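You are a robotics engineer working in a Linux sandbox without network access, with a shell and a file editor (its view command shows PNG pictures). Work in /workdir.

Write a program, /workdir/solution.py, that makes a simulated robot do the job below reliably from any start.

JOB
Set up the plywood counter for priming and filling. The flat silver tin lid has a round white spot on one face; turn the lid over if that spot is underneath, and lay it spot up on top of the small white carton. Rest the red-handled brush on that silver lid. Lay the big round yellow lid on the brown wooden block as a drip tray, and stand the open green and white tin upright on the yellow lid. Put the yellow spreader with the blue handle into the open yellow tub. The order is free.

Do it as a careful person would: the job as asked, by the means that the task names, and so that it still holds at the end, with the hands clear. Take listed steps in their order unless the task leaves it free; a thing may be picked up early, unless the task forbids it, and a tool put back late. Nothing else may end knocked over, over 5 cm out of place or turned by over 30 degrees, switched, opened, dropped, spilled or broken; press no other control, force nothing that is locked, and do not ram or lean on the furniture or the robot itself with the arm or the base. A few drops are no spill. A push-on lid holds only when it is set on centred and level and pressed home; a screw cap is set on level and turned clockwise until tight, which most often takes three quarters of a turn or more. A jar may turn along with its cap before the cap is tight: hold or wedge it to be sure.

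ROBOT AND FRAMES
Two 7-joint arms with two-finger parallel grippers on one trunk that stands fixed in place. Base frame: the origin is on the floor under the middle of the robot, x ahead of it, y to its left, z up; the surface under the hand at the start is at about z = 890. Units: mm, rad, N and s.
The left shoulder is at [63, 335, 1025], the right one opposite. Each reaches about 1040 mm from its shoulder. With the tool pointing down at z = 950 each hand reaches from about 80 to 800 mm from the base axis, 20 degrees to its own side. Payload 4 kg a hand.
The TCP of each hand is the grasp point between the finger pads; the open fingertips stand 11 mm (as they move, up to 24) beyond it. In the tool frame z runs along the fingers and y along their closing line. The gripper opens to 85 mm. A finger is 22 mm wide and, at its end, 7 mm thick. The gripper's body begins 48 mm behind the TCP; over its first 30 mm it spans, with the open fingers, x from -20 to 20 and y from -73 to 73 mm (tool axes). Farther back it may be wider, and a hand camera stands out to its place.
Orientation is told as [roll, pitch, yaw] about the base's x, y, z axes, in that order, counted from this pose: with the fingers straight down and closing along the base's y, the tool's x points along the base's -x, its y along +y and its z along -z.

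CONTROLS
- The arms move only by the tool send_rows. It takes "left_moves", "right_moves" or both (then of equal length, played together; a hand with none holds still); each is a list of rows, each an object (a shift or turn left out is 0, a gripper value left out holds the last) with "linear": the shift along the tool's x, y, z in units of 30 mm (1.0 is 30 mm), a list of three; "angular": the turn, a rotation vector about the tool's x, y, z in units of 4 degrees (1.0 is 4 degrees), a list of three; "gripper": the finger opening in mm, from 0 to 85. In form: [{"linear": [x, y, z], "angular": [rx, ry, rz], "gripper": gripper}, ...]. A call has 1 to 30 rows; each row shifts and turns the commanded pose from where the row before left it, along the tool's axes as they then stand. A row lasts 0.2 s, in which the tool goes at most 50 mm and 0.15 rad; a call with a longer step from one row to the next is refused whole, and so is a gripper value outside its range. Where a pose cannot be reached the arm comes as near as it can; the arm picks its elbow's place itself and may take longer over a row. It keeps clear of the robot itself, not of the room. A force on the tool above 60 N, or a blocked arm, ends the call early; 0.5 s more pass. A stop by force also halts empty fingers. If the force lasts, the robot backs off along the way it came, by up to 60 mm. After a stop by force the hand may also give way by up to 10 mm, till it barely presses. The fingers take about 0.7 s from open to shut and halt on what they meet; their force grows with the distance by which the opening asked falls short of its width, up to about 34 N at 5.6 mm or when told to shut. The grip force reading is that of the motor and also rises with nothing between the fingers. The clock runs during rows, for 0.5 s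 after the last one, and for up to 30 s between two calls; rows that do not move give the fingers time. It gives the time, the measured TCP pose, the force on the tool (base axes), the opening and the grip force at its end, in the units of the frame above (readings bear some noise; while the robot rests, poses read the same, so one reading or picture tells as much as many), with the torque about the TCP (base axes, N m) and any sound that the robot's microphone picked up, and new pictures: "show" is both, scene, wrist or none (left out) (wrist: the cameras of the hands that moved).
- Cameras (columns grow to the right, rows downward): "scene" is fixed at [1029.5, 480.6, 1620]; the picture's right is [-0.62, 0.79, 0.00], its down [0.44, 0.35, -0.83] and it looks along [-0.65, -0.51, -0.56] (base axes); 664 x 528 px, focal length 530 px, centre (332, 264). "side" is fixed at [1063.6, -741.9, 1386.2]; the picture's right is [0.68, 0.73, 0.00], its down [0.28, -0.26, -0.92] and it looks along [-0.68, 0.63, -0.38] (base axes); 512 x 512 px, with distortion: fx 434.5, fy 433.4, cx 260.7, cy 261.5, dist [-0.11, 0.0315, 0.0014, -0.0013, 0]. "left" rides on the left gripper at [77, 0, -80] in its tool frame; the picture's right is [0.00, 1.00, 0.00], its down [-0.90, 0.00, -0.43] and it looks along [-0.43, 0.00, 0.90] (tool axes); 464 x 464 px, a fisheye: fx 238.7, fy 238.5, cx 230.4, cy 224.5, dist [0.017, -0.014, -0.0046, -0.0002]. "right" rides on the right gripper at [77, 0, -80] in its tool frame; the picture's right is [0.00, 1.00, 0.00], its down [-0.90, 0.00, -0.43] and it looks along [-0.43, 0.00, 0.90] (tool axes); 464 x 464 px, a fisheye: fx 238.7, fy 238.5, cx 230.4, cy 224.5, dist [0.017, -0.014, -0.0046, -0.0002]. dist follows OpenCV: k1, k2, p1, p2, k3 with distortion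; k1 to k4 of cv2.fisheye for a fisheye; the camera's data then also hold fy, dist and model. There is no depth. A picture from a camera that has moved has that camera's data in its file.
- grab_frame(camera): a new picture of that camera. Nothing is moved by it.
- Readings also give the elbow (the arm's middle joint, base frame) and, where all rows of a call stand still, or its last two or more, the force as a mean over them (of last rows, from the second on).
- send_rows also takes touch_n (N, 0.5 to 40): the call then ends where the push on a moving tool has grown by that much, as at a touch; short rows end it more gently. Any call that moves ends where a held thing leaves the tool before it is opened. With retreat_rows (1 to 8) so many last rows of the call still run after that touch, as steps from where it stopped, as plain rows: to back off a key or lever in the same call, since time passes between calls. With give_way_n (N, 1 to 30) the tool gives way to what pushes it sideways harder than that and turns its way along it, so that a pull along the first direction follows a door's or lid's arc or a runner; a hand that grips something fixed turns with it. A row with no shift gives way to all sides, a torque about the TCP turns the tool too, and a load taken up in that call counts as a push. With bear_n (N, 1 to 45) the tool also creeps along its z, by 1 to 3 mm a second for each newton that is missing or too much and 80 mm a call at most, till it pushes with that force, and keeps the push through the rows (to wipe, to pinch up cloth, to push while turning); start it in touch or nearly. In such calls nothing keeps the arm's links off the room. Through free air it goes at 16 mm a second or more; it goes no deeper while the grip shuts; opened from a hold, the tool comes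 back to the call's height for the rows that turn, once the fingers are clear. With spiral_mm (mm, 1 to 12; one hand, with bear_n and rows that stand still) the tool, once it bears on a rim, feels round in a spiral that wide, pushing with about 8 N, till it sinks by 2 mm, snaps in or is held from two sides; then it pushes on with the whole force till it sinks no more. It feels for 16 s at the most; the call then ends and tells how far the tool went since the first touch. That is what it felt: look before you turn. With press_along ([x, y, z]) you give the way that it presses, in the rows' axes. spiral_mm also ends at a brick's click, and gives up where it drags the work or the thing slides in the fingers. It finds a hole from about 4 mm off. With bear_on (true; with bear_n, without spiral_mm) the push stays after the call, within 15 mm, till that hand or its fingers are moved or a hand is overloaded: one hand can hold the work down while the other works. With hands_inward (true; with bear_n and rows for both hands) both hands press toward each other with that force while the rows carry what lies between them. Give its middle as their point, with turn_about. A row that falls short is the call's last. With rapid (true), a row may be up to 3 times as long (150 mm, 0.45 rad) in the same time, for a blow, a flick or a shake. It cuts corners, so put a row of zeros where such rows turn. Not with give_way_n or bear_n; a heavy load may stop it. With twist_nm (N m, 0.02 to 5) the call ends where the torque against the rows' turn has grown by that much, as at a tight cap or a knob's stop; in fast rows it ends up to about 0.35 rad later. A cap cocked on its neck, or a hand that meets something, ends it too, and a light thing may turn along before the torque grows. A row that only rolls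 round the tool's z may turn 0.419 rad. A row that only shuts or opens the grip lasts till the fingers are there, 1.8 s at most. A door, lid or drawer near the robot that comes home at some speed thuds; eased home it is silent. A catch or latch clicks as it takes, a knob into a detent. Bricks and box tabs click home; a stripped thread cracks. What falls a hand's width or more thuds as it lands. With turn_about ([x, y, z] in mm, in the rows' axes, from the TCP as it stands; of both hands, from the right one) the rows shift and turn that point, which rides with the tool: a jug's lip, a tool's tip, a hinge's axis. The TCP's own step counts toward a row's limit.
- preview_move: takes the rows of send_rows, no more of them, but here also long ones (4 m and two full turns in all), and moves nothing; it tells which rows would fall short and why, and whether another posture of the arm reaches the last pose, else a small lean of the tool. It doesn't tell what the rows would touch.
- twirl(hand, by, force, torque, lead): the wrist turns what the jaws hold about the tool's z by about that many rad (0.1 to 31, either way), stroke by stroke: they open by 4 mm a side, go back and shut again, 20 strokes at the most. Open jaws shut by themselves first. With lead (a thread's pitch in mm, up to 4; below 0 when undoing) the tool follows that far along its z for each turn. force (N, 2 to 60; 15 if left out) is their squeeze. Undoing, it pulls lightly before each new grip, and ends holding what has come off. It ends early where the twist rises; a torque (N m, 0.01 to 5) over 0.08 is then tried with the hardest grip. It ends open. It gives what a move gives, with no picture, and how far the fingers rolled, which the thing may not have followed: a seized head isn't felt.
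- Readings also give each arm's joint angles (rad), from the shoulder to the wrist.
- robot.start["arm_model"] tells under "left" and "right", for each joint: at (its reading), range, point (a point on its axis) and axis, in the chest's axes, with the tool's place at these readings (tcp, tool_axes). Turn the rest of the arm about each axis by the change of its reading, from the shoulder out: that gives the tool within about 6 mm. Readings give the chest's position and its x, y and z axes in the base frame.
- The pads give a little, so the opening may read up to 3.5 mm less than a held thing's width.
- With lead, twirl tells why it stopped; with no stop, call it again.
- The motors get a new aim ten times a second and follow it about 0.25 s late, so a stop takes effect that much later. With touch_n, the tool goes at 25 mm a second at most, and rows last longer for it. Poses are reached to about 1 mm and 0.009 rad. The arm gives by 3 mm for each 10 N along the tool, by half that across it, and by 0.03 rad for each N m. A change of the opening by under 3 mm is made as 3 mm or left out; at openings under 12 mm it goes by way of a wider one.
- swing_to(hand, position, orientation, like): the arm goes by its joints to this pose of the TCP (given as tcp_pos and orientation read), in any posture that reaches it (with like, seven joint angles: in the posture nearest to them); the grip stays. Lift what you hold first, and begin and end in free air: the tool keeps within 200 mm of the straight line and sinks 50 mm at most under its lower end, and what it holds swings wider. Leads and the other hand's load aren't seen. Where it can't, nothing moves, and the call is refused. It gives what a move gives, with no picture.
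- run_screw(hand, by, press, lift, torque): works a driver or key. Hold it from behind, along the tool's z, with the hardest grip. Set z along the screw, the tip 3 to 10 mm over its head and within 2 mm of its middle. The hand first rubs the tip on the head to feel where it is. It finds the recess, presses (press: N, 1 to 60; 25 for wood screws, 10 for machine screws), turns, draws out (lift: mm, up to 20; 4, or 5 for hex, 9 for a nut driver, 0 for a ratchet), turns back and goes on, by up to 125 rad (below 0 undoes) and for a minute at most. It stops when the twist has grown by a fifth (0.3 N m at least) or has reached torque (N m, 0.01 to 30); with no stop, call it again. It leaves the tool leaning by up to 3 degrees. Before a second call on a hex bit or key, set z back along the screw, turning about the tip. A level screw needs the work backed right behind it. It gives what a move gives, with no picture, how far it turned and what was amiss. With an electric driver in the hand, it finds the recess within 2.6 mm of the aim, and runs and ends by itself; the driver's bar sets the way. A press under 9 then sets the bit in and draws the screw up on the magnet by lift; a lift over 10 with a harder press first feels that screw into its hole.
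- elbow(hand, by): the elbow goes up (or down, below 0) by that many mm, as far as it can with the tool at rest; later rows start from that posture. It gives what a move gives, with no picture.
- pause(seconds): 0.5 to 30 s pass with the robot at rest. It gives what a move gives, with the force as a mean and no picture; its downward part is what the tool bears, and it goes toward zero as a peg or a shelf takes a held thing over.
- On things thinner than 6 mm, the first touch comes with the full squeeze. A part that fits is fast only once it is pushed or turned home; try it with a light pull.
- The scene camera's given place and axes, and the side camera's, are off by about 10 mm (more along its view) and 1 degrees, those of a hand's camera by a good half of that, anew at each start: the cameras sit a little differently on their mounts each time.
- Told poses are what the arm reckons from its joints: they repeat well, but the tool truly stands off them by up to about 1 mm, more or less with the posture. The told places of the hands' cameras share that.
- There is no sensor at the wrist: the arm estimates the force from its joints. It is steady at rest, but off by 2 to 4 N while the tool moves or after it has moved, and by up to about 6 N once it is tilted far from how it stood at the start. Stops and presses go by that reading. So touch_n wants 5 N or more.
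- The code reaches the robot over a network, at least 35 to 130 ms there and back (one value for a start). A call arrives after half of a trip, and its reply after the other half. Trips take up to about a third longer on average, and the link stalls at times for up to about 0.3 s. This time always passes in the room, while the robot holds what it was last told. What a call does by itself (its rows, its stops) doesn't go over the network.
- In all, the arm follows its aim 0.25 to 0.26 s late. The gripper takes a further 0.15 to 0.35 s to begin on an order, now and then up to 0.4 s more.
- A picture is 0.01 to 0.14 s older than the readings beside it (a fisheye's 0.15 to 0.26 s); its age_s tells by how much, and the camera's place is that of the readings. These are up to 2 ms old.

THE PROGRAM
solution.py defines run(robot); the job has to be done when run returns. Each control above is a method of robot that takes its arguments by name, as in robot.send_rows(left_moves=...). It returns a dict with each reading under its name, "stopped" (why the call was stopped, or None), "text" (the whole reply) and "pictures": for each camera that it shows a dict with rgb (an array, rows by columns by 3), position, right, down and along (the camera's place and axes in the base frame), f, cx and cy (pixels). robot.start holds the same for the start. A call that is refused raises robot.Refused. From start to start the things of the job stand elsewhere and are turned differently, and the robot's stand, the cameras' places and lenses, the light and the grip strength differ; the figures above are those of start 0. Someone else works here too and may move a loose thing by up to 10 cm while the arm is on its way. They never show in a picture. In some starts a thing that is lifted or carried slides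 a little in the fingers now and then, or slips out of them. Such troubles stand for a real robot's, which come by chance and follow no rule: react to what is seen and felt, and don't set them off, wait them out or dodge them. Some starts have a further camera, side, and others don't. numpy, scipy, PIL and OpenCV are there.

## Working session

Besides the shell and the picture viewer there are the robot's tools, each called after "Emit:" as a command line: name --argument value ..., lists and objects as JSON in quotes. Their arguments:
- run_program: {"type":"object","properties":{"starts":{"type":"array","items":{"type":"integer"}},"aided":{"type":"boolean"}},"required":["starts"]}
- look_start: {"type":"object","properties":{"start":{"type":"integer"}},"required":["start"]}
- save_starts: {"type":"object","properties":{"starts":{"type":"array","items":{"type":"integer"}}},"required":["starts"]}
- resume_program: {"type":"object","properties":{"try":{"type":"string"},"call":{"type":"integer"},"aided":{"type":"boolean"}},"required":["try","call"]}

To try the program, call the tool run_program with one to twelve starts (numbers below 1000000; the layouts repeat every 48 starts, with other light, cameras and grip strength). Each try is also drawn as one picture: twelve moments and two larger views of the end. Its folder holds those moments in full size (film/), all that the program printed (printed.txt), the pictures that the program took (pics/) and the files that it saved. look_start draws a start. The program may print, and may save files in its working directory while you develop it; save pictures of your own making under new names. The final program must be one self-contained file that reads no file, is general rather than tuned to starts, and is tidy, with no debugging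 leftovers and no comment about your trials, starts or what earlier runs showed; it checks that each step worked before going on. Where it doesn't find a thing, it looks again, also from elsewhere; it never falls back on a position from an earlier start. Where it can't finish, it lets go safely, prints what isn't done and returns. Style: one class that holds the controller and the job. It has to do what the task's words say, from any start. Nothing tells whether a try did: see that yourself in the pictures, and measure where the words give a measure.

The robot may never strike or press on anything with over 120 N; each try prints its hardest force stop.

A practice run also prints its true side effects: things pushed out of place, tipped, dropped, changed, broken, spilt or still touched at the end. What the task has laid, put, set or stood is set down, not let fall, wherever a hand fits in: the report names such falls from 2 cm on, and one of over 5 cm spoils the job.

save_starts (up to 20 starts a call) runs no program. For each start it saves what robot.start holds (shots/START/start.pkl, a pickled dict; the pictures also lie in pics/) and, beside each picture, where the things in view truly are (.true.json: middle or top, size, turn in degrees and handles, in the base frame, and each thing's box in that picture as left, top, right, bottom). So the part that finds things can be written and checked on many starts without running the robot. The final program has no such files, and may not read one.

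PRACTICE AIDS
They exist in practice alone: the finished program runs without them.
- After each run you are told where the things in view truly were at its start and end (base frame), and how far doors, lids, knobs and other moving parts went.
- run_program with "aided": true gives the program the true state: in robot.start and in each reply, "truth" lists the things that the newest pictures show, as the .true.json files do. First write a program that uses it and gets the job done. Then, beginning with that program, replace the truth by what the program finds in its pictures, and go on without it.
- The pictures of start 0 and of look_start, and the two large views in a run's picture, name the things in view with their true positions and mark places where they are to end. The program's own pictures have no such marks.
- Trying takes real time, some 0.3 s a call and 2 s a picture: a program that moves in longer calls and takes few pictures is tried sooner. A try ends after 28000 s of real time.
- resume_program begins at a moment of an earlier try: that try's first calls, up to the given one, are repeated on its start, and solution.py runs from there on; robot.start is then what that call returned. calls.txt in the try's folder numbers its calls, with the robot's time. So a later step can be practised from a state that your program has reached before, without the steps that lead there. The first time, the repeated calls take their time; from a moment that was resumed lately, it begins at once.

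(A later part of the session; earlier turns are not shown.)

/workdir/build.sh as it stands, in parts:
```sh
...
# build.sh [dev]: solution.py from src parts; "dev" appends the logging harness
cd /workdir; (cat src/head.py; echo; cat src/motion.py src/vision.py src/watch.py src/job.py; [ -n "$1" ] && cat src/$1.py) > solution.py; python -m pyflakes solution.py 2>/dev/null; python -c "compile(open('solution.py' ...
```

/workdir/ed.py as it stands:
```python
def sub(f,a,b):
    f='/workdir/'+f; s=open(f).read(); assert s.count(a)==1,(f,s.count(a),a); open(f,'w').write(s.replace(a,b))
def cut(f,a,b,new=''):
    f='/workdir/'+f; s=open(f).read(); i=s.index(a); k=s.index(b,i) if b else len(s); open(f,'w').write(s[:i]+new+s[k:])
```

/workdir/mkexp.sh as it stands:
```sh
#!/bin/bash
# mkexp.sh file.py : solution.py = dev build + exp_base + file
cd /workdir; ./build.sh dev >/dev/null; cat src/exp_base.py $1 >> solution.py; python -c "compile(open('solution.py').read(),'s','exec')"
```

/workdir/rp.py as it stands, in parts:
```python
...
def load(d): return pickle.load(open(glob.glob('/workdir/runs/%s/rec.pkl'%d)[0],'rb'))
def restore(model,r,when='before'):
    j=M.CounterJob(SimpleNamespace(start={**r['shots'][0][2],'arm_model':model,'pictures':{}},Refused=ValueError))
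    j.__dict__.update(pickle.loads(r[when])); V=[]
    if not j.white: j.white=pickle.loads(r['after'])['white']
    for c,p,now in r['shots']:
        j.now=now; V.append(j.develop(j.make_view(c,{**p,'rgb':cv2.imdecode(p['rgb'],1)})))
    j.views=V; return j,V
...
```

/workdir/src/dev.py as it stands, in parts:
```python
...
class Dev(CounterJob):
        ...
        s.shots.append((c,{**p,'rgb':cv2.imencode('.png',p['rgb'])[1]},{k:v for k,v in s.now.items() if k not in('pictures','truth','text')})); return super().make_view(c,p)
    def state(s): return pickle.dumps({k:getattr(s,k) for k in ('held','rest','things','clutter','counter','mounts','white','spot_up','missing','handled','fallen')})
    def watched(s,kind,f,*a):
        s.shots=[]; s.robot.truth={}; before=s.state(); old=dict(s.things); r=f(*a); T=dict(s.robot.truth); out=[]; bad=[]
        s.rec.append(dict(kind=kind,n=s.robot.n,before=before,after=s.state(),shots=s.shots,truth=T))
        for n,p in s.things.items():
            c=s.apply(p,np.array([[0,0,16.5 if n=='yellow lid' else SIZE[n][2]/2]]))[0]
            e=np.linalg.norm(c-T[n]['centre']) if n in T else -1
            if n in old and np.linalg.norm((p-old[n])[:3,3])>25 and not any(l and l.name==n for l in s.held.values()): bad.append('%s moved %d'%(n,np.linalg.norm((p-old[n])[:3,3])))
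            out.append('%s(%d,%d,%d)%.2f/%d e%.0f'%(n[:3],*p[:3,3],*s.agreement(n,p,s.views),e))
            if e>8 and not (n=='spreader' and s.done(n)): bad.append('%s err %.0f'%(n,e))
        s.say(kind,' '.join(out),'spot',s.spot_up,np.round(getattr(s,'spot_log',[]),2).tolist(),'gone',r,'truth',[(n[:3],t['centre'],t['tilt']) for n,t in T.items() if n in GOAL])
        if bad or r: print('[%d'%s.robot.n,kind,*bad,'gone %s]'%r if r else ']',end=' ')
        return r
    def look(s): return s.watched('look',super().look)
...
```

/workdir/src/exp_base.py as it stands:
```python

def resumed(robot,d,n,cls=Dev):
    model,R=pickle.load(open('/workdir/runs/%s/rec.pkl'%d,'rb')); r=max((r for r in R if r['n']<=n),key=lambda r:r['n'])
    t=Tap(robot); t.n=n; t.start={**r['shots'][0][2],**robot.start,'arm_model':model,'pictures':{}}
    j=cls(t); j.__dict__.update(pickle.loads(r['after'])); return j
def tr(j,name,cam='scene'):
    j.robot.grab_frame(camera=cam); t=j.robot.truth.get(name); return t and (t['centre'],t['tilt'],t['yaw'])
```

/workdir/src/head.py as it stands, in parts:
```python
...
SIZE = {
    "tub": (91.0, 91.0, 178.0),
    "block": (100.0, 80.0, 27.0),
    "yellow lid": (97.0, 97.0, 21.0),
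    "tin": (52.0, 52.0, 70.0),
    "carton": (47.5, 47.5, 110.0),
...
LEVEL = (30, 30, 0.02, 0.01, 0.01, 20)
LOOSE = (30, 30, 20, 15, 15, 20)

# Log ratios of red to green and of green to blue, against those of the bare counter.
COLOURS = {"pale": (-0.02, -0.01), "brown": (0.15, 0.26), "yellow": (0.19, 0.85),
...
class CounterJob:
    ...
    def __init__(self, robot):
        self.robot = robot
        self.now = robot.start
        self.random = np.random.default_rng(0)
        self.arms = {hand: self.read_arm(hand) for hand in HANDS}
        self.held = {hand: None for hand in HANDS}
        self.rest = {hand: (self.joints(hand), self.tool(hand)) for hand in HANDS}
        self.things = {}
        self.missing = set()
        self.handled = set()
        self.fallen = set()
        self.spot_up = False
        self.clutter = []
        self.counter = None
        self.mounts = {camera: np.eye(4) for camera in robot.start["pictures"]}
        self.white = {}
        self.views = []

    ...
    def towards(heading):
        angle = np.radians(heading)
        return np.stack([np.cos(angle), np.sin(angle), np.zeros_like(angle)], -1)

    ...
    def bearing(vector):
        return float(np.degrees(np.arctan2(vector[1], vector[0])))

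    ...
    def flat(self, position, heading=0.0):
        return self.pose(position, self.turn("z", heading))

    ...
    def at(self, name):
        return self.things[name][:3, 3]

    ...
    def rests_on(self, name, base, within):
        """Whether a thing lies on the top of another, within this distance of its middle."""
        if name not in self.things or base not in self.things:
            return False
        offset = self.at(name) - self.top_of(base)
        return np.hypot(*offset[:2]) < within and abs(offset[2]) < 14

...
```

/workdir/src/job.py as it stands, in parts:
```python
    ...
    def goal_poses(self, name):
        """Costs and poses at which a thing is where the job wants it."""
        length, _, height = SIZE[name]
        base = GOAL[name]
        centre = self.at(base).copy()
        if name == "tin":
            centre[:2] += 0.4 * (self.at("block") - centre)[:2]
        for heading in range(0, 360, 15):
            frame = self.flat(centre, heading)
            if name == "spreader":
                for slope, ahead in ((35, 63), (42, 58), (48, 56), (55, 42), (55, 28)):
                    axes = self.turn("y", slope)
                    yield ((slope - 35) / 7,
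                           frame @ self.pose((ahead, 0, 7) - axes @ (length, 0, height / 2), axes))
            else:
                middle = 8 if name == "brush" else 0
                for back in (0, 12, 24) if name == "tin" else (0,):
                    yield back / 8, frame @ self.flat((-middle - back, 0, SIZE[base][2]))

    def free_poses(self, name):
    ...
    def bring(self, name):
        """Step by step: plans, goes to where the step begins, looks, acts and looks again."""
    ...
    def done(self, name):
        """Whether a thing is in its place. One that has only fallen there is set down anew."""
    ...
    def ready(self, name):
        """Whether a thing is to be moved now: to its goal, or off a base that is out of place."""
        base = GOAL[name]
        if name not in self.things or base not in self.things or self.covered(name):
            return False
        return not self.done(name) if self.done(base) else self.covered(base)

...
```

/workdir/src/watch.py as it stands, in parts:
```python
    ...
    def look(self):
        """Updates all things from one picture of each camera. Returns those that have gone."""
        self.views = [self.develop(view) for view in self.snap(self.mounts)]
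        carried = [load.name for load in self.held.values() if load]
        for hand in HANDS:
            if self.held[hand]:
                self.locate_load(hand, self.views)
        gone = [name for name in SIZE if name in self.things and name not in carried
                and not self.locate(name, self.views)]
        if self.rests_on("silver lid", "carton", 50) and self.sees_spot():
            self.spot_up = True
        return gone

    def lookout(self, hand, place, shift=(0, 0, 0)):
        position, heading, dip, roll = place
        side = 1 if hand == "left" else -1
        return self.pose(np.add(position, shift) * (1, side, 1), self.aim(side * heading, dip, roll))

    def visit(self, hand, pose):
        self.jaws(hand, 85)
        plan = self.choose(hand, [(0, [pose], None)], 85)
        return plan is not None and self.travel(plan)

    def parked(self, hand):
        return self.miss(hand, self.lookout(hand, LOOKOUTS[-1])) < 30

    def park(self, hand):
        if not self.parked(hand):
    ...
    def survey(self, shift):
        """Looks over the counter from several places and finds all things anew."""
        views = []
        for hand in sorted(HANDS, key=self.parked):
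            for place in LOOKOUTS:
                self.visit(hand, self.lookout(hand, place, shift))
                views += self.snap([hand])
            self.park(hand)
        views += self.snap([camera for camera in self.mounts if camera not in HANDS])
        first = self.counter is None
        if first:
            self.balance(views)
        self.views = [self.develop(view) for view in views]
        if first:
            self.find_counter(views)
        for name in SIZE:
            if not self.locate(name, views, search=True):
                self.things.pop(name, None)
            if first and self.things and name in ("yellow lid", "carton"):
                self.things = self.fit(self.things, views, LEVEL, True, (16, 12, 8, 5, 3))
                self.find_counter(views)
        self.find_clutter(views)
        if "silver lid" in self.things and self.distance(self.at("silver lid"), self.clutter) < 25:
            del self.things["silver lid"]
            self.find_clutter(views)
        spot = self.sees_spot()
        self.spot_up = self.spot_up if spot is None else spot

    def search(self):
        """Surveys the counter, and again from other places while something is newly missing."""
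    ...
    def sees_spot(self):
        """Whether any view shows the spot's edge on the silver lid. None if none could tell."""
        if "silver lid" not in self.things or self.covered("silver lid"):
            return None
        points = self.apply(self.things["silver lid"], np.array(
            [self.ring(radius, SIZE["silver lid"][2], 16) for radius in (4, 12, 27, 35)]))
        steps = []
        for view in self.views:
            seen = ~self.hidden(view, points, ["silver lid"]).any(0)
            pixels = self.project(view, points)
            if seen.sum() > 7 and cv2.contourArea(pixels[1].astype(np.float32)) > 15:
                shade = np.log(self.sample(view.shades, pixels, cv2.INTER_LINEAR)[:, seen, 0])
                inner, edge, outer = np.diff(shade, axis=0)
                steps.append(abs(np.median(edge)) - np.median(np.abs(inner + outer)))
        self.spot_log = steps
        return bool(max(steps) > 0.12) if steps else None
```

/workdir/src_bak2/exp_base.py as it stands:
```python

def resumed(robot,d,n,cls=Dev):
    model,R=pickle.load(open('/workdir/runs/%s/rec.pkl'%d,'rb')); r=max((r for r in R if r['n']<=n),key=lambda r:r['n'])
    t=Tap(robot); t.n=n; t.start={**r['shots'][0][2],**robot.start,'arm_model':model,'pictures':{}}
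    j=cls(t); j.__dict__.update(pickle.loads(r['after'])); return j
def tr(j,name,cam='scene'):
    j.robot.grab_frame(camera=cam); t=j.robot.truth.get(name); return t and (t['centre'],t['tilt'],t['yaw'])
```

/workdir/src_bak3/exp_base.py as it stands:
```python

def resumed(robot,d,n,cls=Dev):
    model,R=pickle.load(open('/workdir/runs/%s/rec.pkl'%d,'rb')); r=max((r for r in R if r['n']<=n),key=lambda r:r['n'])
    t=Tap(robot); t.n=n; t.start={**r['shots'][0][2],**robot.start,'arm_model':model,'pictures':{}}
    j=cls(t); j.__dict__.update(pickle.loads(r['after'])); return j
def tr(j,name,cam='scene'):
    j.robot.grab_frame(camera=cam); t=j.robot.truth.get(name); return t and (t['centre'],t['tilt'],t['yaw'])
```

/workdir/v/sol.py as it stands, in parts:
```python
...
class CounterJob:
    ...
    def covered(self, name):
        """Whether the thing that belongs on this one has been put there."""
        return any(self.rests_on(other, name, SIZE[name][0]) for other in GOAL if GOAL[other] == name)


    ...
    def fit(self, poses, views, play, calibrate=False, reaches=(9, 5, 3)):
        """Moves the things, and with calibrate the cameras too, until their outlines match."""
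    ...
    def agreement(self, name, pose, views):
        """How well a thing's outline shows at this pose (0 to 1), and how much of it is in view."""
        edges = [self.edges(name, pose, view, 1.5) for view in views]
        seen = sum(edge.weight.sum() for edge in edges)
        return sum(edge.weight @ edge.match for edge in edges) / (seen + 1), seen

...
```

View /workdir/v/a.png

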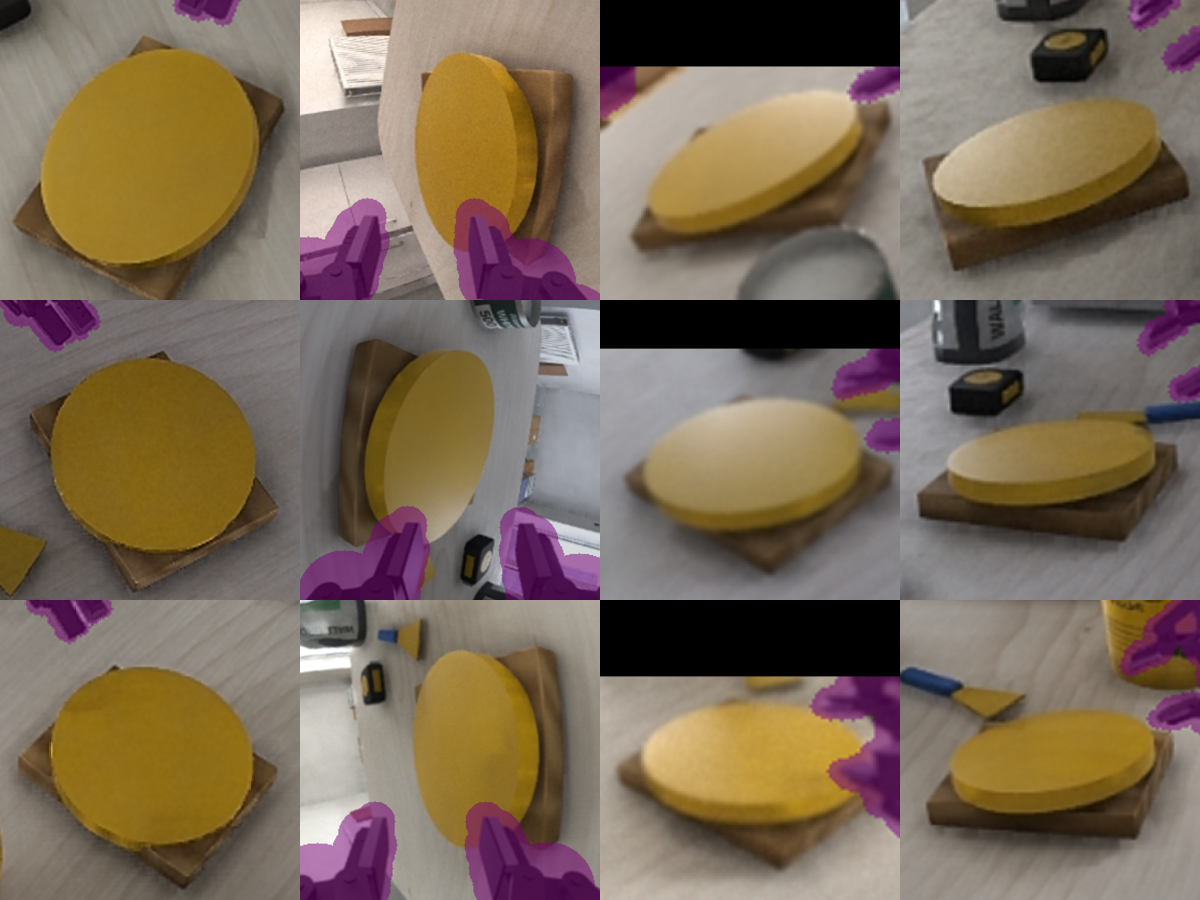

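```bash
cd /workdir
cat > /tmp/q.py <<'E'
import sys; sys.path.insert(0,'/workdir')
from rp import *
D=sorted(glob.glob('/workdir/runs/0[123]*/rec.pkl'))
for d in D[int(sys.argv[1][1:])::2]:
    d=d.split('/')[3]
    if int(d[:3])<18: continue
    m,R=load(d); T={}; out=[]; n='yellow lid'
    for r in R:
        T.update(r['truth']); st=pickle.loads(r['after']); held=[l.name for l in st['held'].values() if l]
        if n in held or n not in st['things'] or abs(st['things'][n][2,3]-917)>6 or n not in r['truth']: continue
        j,V=restore(m,r,'after')
        p=j.fit({n:j.things[n]},V,(20,20,6,8,8,1))[n]; a0,a1=j.agreement(n,j.things[n],V),j.agreement(n,p,V)
        out.append((T[n]['tilt'],round(float(np.degrees(np.arccos(p[2,2]))),1),round(float(a1[0]-a0[0]),2),round(float(a1[0]),2),int(a1[1]),int(j.covered(n))))
    pickle.dump(out,open('/tmp/tilt_%s.pkl'%d,'wb'))
E
rm -f /tmp/tilt_*; (python /tmp/q.py h0 & python /tmp/q.py h1; wait); python - <<'E'
import glob,pickle,numpy as np
A=np.array([x for f in glob.glob('/tmp/tilt_*') for x in pickle.load(open(f,'rb'))])
for cov in (0,1):
  for lo,hi in ((0,1),(3,5),(6,9)):
    B=A[(A[:,0]>=lo)&(A[:,0]<=hi)&(A[:,5]==cov)]
    print(cov,lo,hi,len(B),np.percentile(B[:,1],[0,5,25,50,75,95,99,100]).round(1),np.percentile(B[:,2],[0,5,50,95,100]).round(2))
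print(A[(A[:,0]<=1)&(A[:,1]>2.5)])
E
```

```text
0 0 1 105 [0.1 0.3 0.5 0.8 1.3 2.  2.4 2.9] [-0.05 -0.01  0.01  0.03  0.11]
0 3 5 12 [3.2 3.4 3.6 4.6 4.8 5.4 5.5 5.5] [0.01 0.02 0.06 0.09 0.09]
0 6 9 29 [4.4 6.  6.4 6.7 7.  8.3 8.6 8.6] [0.01 0.04 0.08 0.16 0.18]
1 0 1 381 [0.  0.2 0.6 0.9 1.4 2.1 2.5 3.6] [-0.04 -0.01  0.    0.01  0.03]
1 3 5 74 [2.9 3.2 3.6 3.9 4.7 5.4 5.8 6. ] [0.   0.01 0.03 0.08 0.12]
1 6 9 142 [4.9 5.5 6.1 6.6 7.1 7.5 7.6 8.5] [0.03 0.04 0.06 0.11 0.16]
[[ 0.0e+00  3.6e+00 -2.0e-02  6.0e-01  7.8e+01  1.0e+00]
 [ 0.0e+00  2.9e+00 -0.0e+00  7.7e-01  8.0e+01  0.0e+00]
 [ 0.0e+00  2.7e+00  0.0e+00  7.4e-01  8.0e+01  1.0e+00]
 [ 0.0e+00  2.8e+00 -1.0e-02  6.0e-01  8.2e+01  1.0e+00]]
```

```bash
cd /workdir && cat > /tmp/p.py <<'E'
from ed import *
sub('src/head.py','''LOOSE = (30, 30, 20, 15, 15, 20)
''','''LOOSE = (30, 30, 20, 15, 15, 20)
ROCKING = (20, 20, 6, 8, 8, 1)
''')
sub('src/head.py','''        self.spot_up = False
''','''        self.spot_up = False
        self.high_side = np.zeros(3)
''')
sub('src/watch.py','''            self.spot_up = True
        return gone
''','''            self.spot_up = True
        self.watch_tray()
        return gone

    def watch_tray(self):
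        """Notes which side of the yellow lid rises if it rocks on the block. The tin has to stand
        towards that side, and is set down anew if it is already there."""
        name = "yellow lid"
        if not self.rests_on(name, "block", 50):
            self.high_side = np.zeros(3)
            return
        normal = self.fit({name: self.things[name]}, self.views, ROCKING)[name][:3, 2]
        if np.degrees(np.arccos(min(normal[2], 1))) > (5.5 if self.covered(name) else 3.1):
            if self.covered(name) and not self.high_side.any():
                self.fallen.add("tin")
            self.high_side = self.towards(self.bearing(-normal))
''')
sub('src/watch.py','''        self.spot_up = self.spot_up if spot is None else spot
''','''        self.spot_up = self.spot_up if spot is None else spot
        self.watch_tray()
''')
sub('src/job.py','''            centre[:2] += 0.4 * (self.at("block") - centre)[:2]
''','''            centre[:2] += (0.4 * (self.at("block") - centre) + 22 * self.high_side)[:2]
''')
sub('src/job.py','''                for back in (0, 12, 24) if name == "tin" else (0,):
                    yield back / 8, frame @ self.flat((-middle - back, 0, SIZE[base][2]))
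''','''                for back in (0, 12, 24, 44) if name == "tin" else (0,):
                    pose = frame @ self.flat((-middle - back, 0, SIZE[base][2]))
                    if np.hypot(*(pose[:3, 3] - self.at(base))[:2]) < 31:
                        yield back / 8, pose
''')
sub('src/dev.py',"'handled','fallen')","'handled','fallen','high_side')")
sub('src/dev.py',"'spot',s.spot_up,np.round(getattr(s,'spot_log',[]),2).tolist(),","'spot',s.spot_up,'high',s.high_side[:2].round(1).tolist(),")
sub('src/watch.py','''        self.spot_log = steps
''','')
E
PYTHONPATH=. python /tmp/p.py; for s in 283 274 244; do grep -E "look|ACT" runs/030_start$s/log.txt | cut -c1-30 | sed -n 5,13p | tr '\n' ';'; echo; done; cat > e1.py <<'E'
def run(robot):
    d,n={'a':('030_start283',97),'b':('030_start274',129),'c':('030_start244',102)}['a' if abs(robot.start['left_tcp_pos'][0]-640)<80 and robot.start['left_tcp_pos'][1]<40 and 0 else KEY(robot)]
    j=resumed(robot,d,n); j.look(); print('high',j.high_side,j.fallen,tr(j,'yellow lid'))
    if j.ready('tin'): print(j.bring('tin'))
    print('high',j.high_side,j.fallen,tr(j,'yellow lid'),tr(j,'tin'),j.done('tin'))
def KEY(robot):
    for k,d,n in (('a','030_start283',97),('b','030_start274',129),('c','030_start244',102)):
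        m,R=pickle.load(open('/workdir/runs/%s/rec.pkl'%d,'rb')); r=max((r for r in R if r['n']<=n),key=lambda r:r['n'])
        if np.abs(np.subtract(r['shots'][0][2]['left_tcp_pos'],robot.start['left_tcp_pos'])).max()<3: return k
E
./mkexp.sh e1.py
```

```text
63 ACT G yellow lid left 4.480;88 look tub(475,-344,890)0.57/;88 ACT P yellow lid left 4.429;98 look tub(475,-344,890)0.59/;110 look tub(475,-344,890)0.60;110 ACT G tin left 0.973478566;125 look tub(475,-344,890)0.55;125 ACT P tin left 3.820998182;134 look tub(475,-344,890)0.60;
55 ACT G yellow lid right 6.74;86 look tub(850,-421,890)0.61/;86 ACT P yellow lid right 8.12;95 look tub(850,-421,890)0.60/;107 look tub(851,-420,890)0.61;107 ACT G tin left 4.966597397;120 look tub(850,-420,890)0.61;120 ACT P tin left 2.296987337;131 look tub(850,-420,890)0.60;
55 ACT s yellow lid left 0.531;64 look tub(571,-347,890)0.65/;76 look tub(572,-347,890)0.64/;76 ACT G yellow lid left 4.971;93 look tub(571,-347,890)0.65/;93 ACT P yellow lid left 2.325;104 look tub(571,-347,890)0.64;115 look tub(572,-347,890)0.64;115 ACT G tin left 1.323603297;
```

```bash
cd /workdir && cat e1.py && cat mkexp.sh && cat build.sh && wc -l src/*.py
```

```text
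def run(robot):
    d,n={'a':('030_start283',97),'b':('030_start274',129),'c':('030_start244',102)}['a' if abs(robot.start['left_tcp_pos'][0]-640)<80 and robot.start['left_tcp_pos'][1]<40 and 0 else KEY(robot)]
    j=resumed(robot,d,n); j.look(); print('high',j.high_side,j.fallen,tr(j,'yellow lid'))
    if j.ready('tin'): print(j.bring('tin'))
    print('high',j.high_side,j.fallen,tr(j,'yellow lid'),tr(j,'tin'),j.done('tin'))
def KEY(robot):
    for k,d,n in (('a','030_start283',97),('b','030_start274',129),('c','030_start244',102)):
        m,R=pickle.load(open('/workdir/runs/%s/rec.pkl'%d,'rb')); r=max((r for r in R if r['n']<=n),key=lambda r:r['n'])
        if np.abs(np.subtract(r['shots'][0][2]['left_tcp_pos'],robot.start['left_tcp_pos'])).max()<3: return k
#!/bin/bash
# mkexp.sh file.py : solution.py = dev build + exp_base + file
cd /workdir; ./build.sh dev >/dev/null; cat src/exp_base.py $1 >> solution.py; python -c "compile(open('solution.py').read(),'s','exec')"
#!/bin/bash
# build.sh [dev]: solution.py from src parts; "dev" appends the logging harness
cd /workdir; (cat src/head.py; echo; cat src/motion.py src/vision.py src/watch.py src/job.py; [ -n "$1" ] && cat src/$1.py) > solution.py; python -m pyflakes solution.py 2>/dev/null; python -c "compile(open('solution.py').read(),'s','exec')"; wc -l solution.py
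   30 src/collect.py
   60 src/dev.py
    7 src/exp_base.py
  177 src/head.py
  426 src/job.py
   67 src/job_test.py
  474 src/motion.py
  288 src/vision.py
  180 src/watch.py
 1709 total
```

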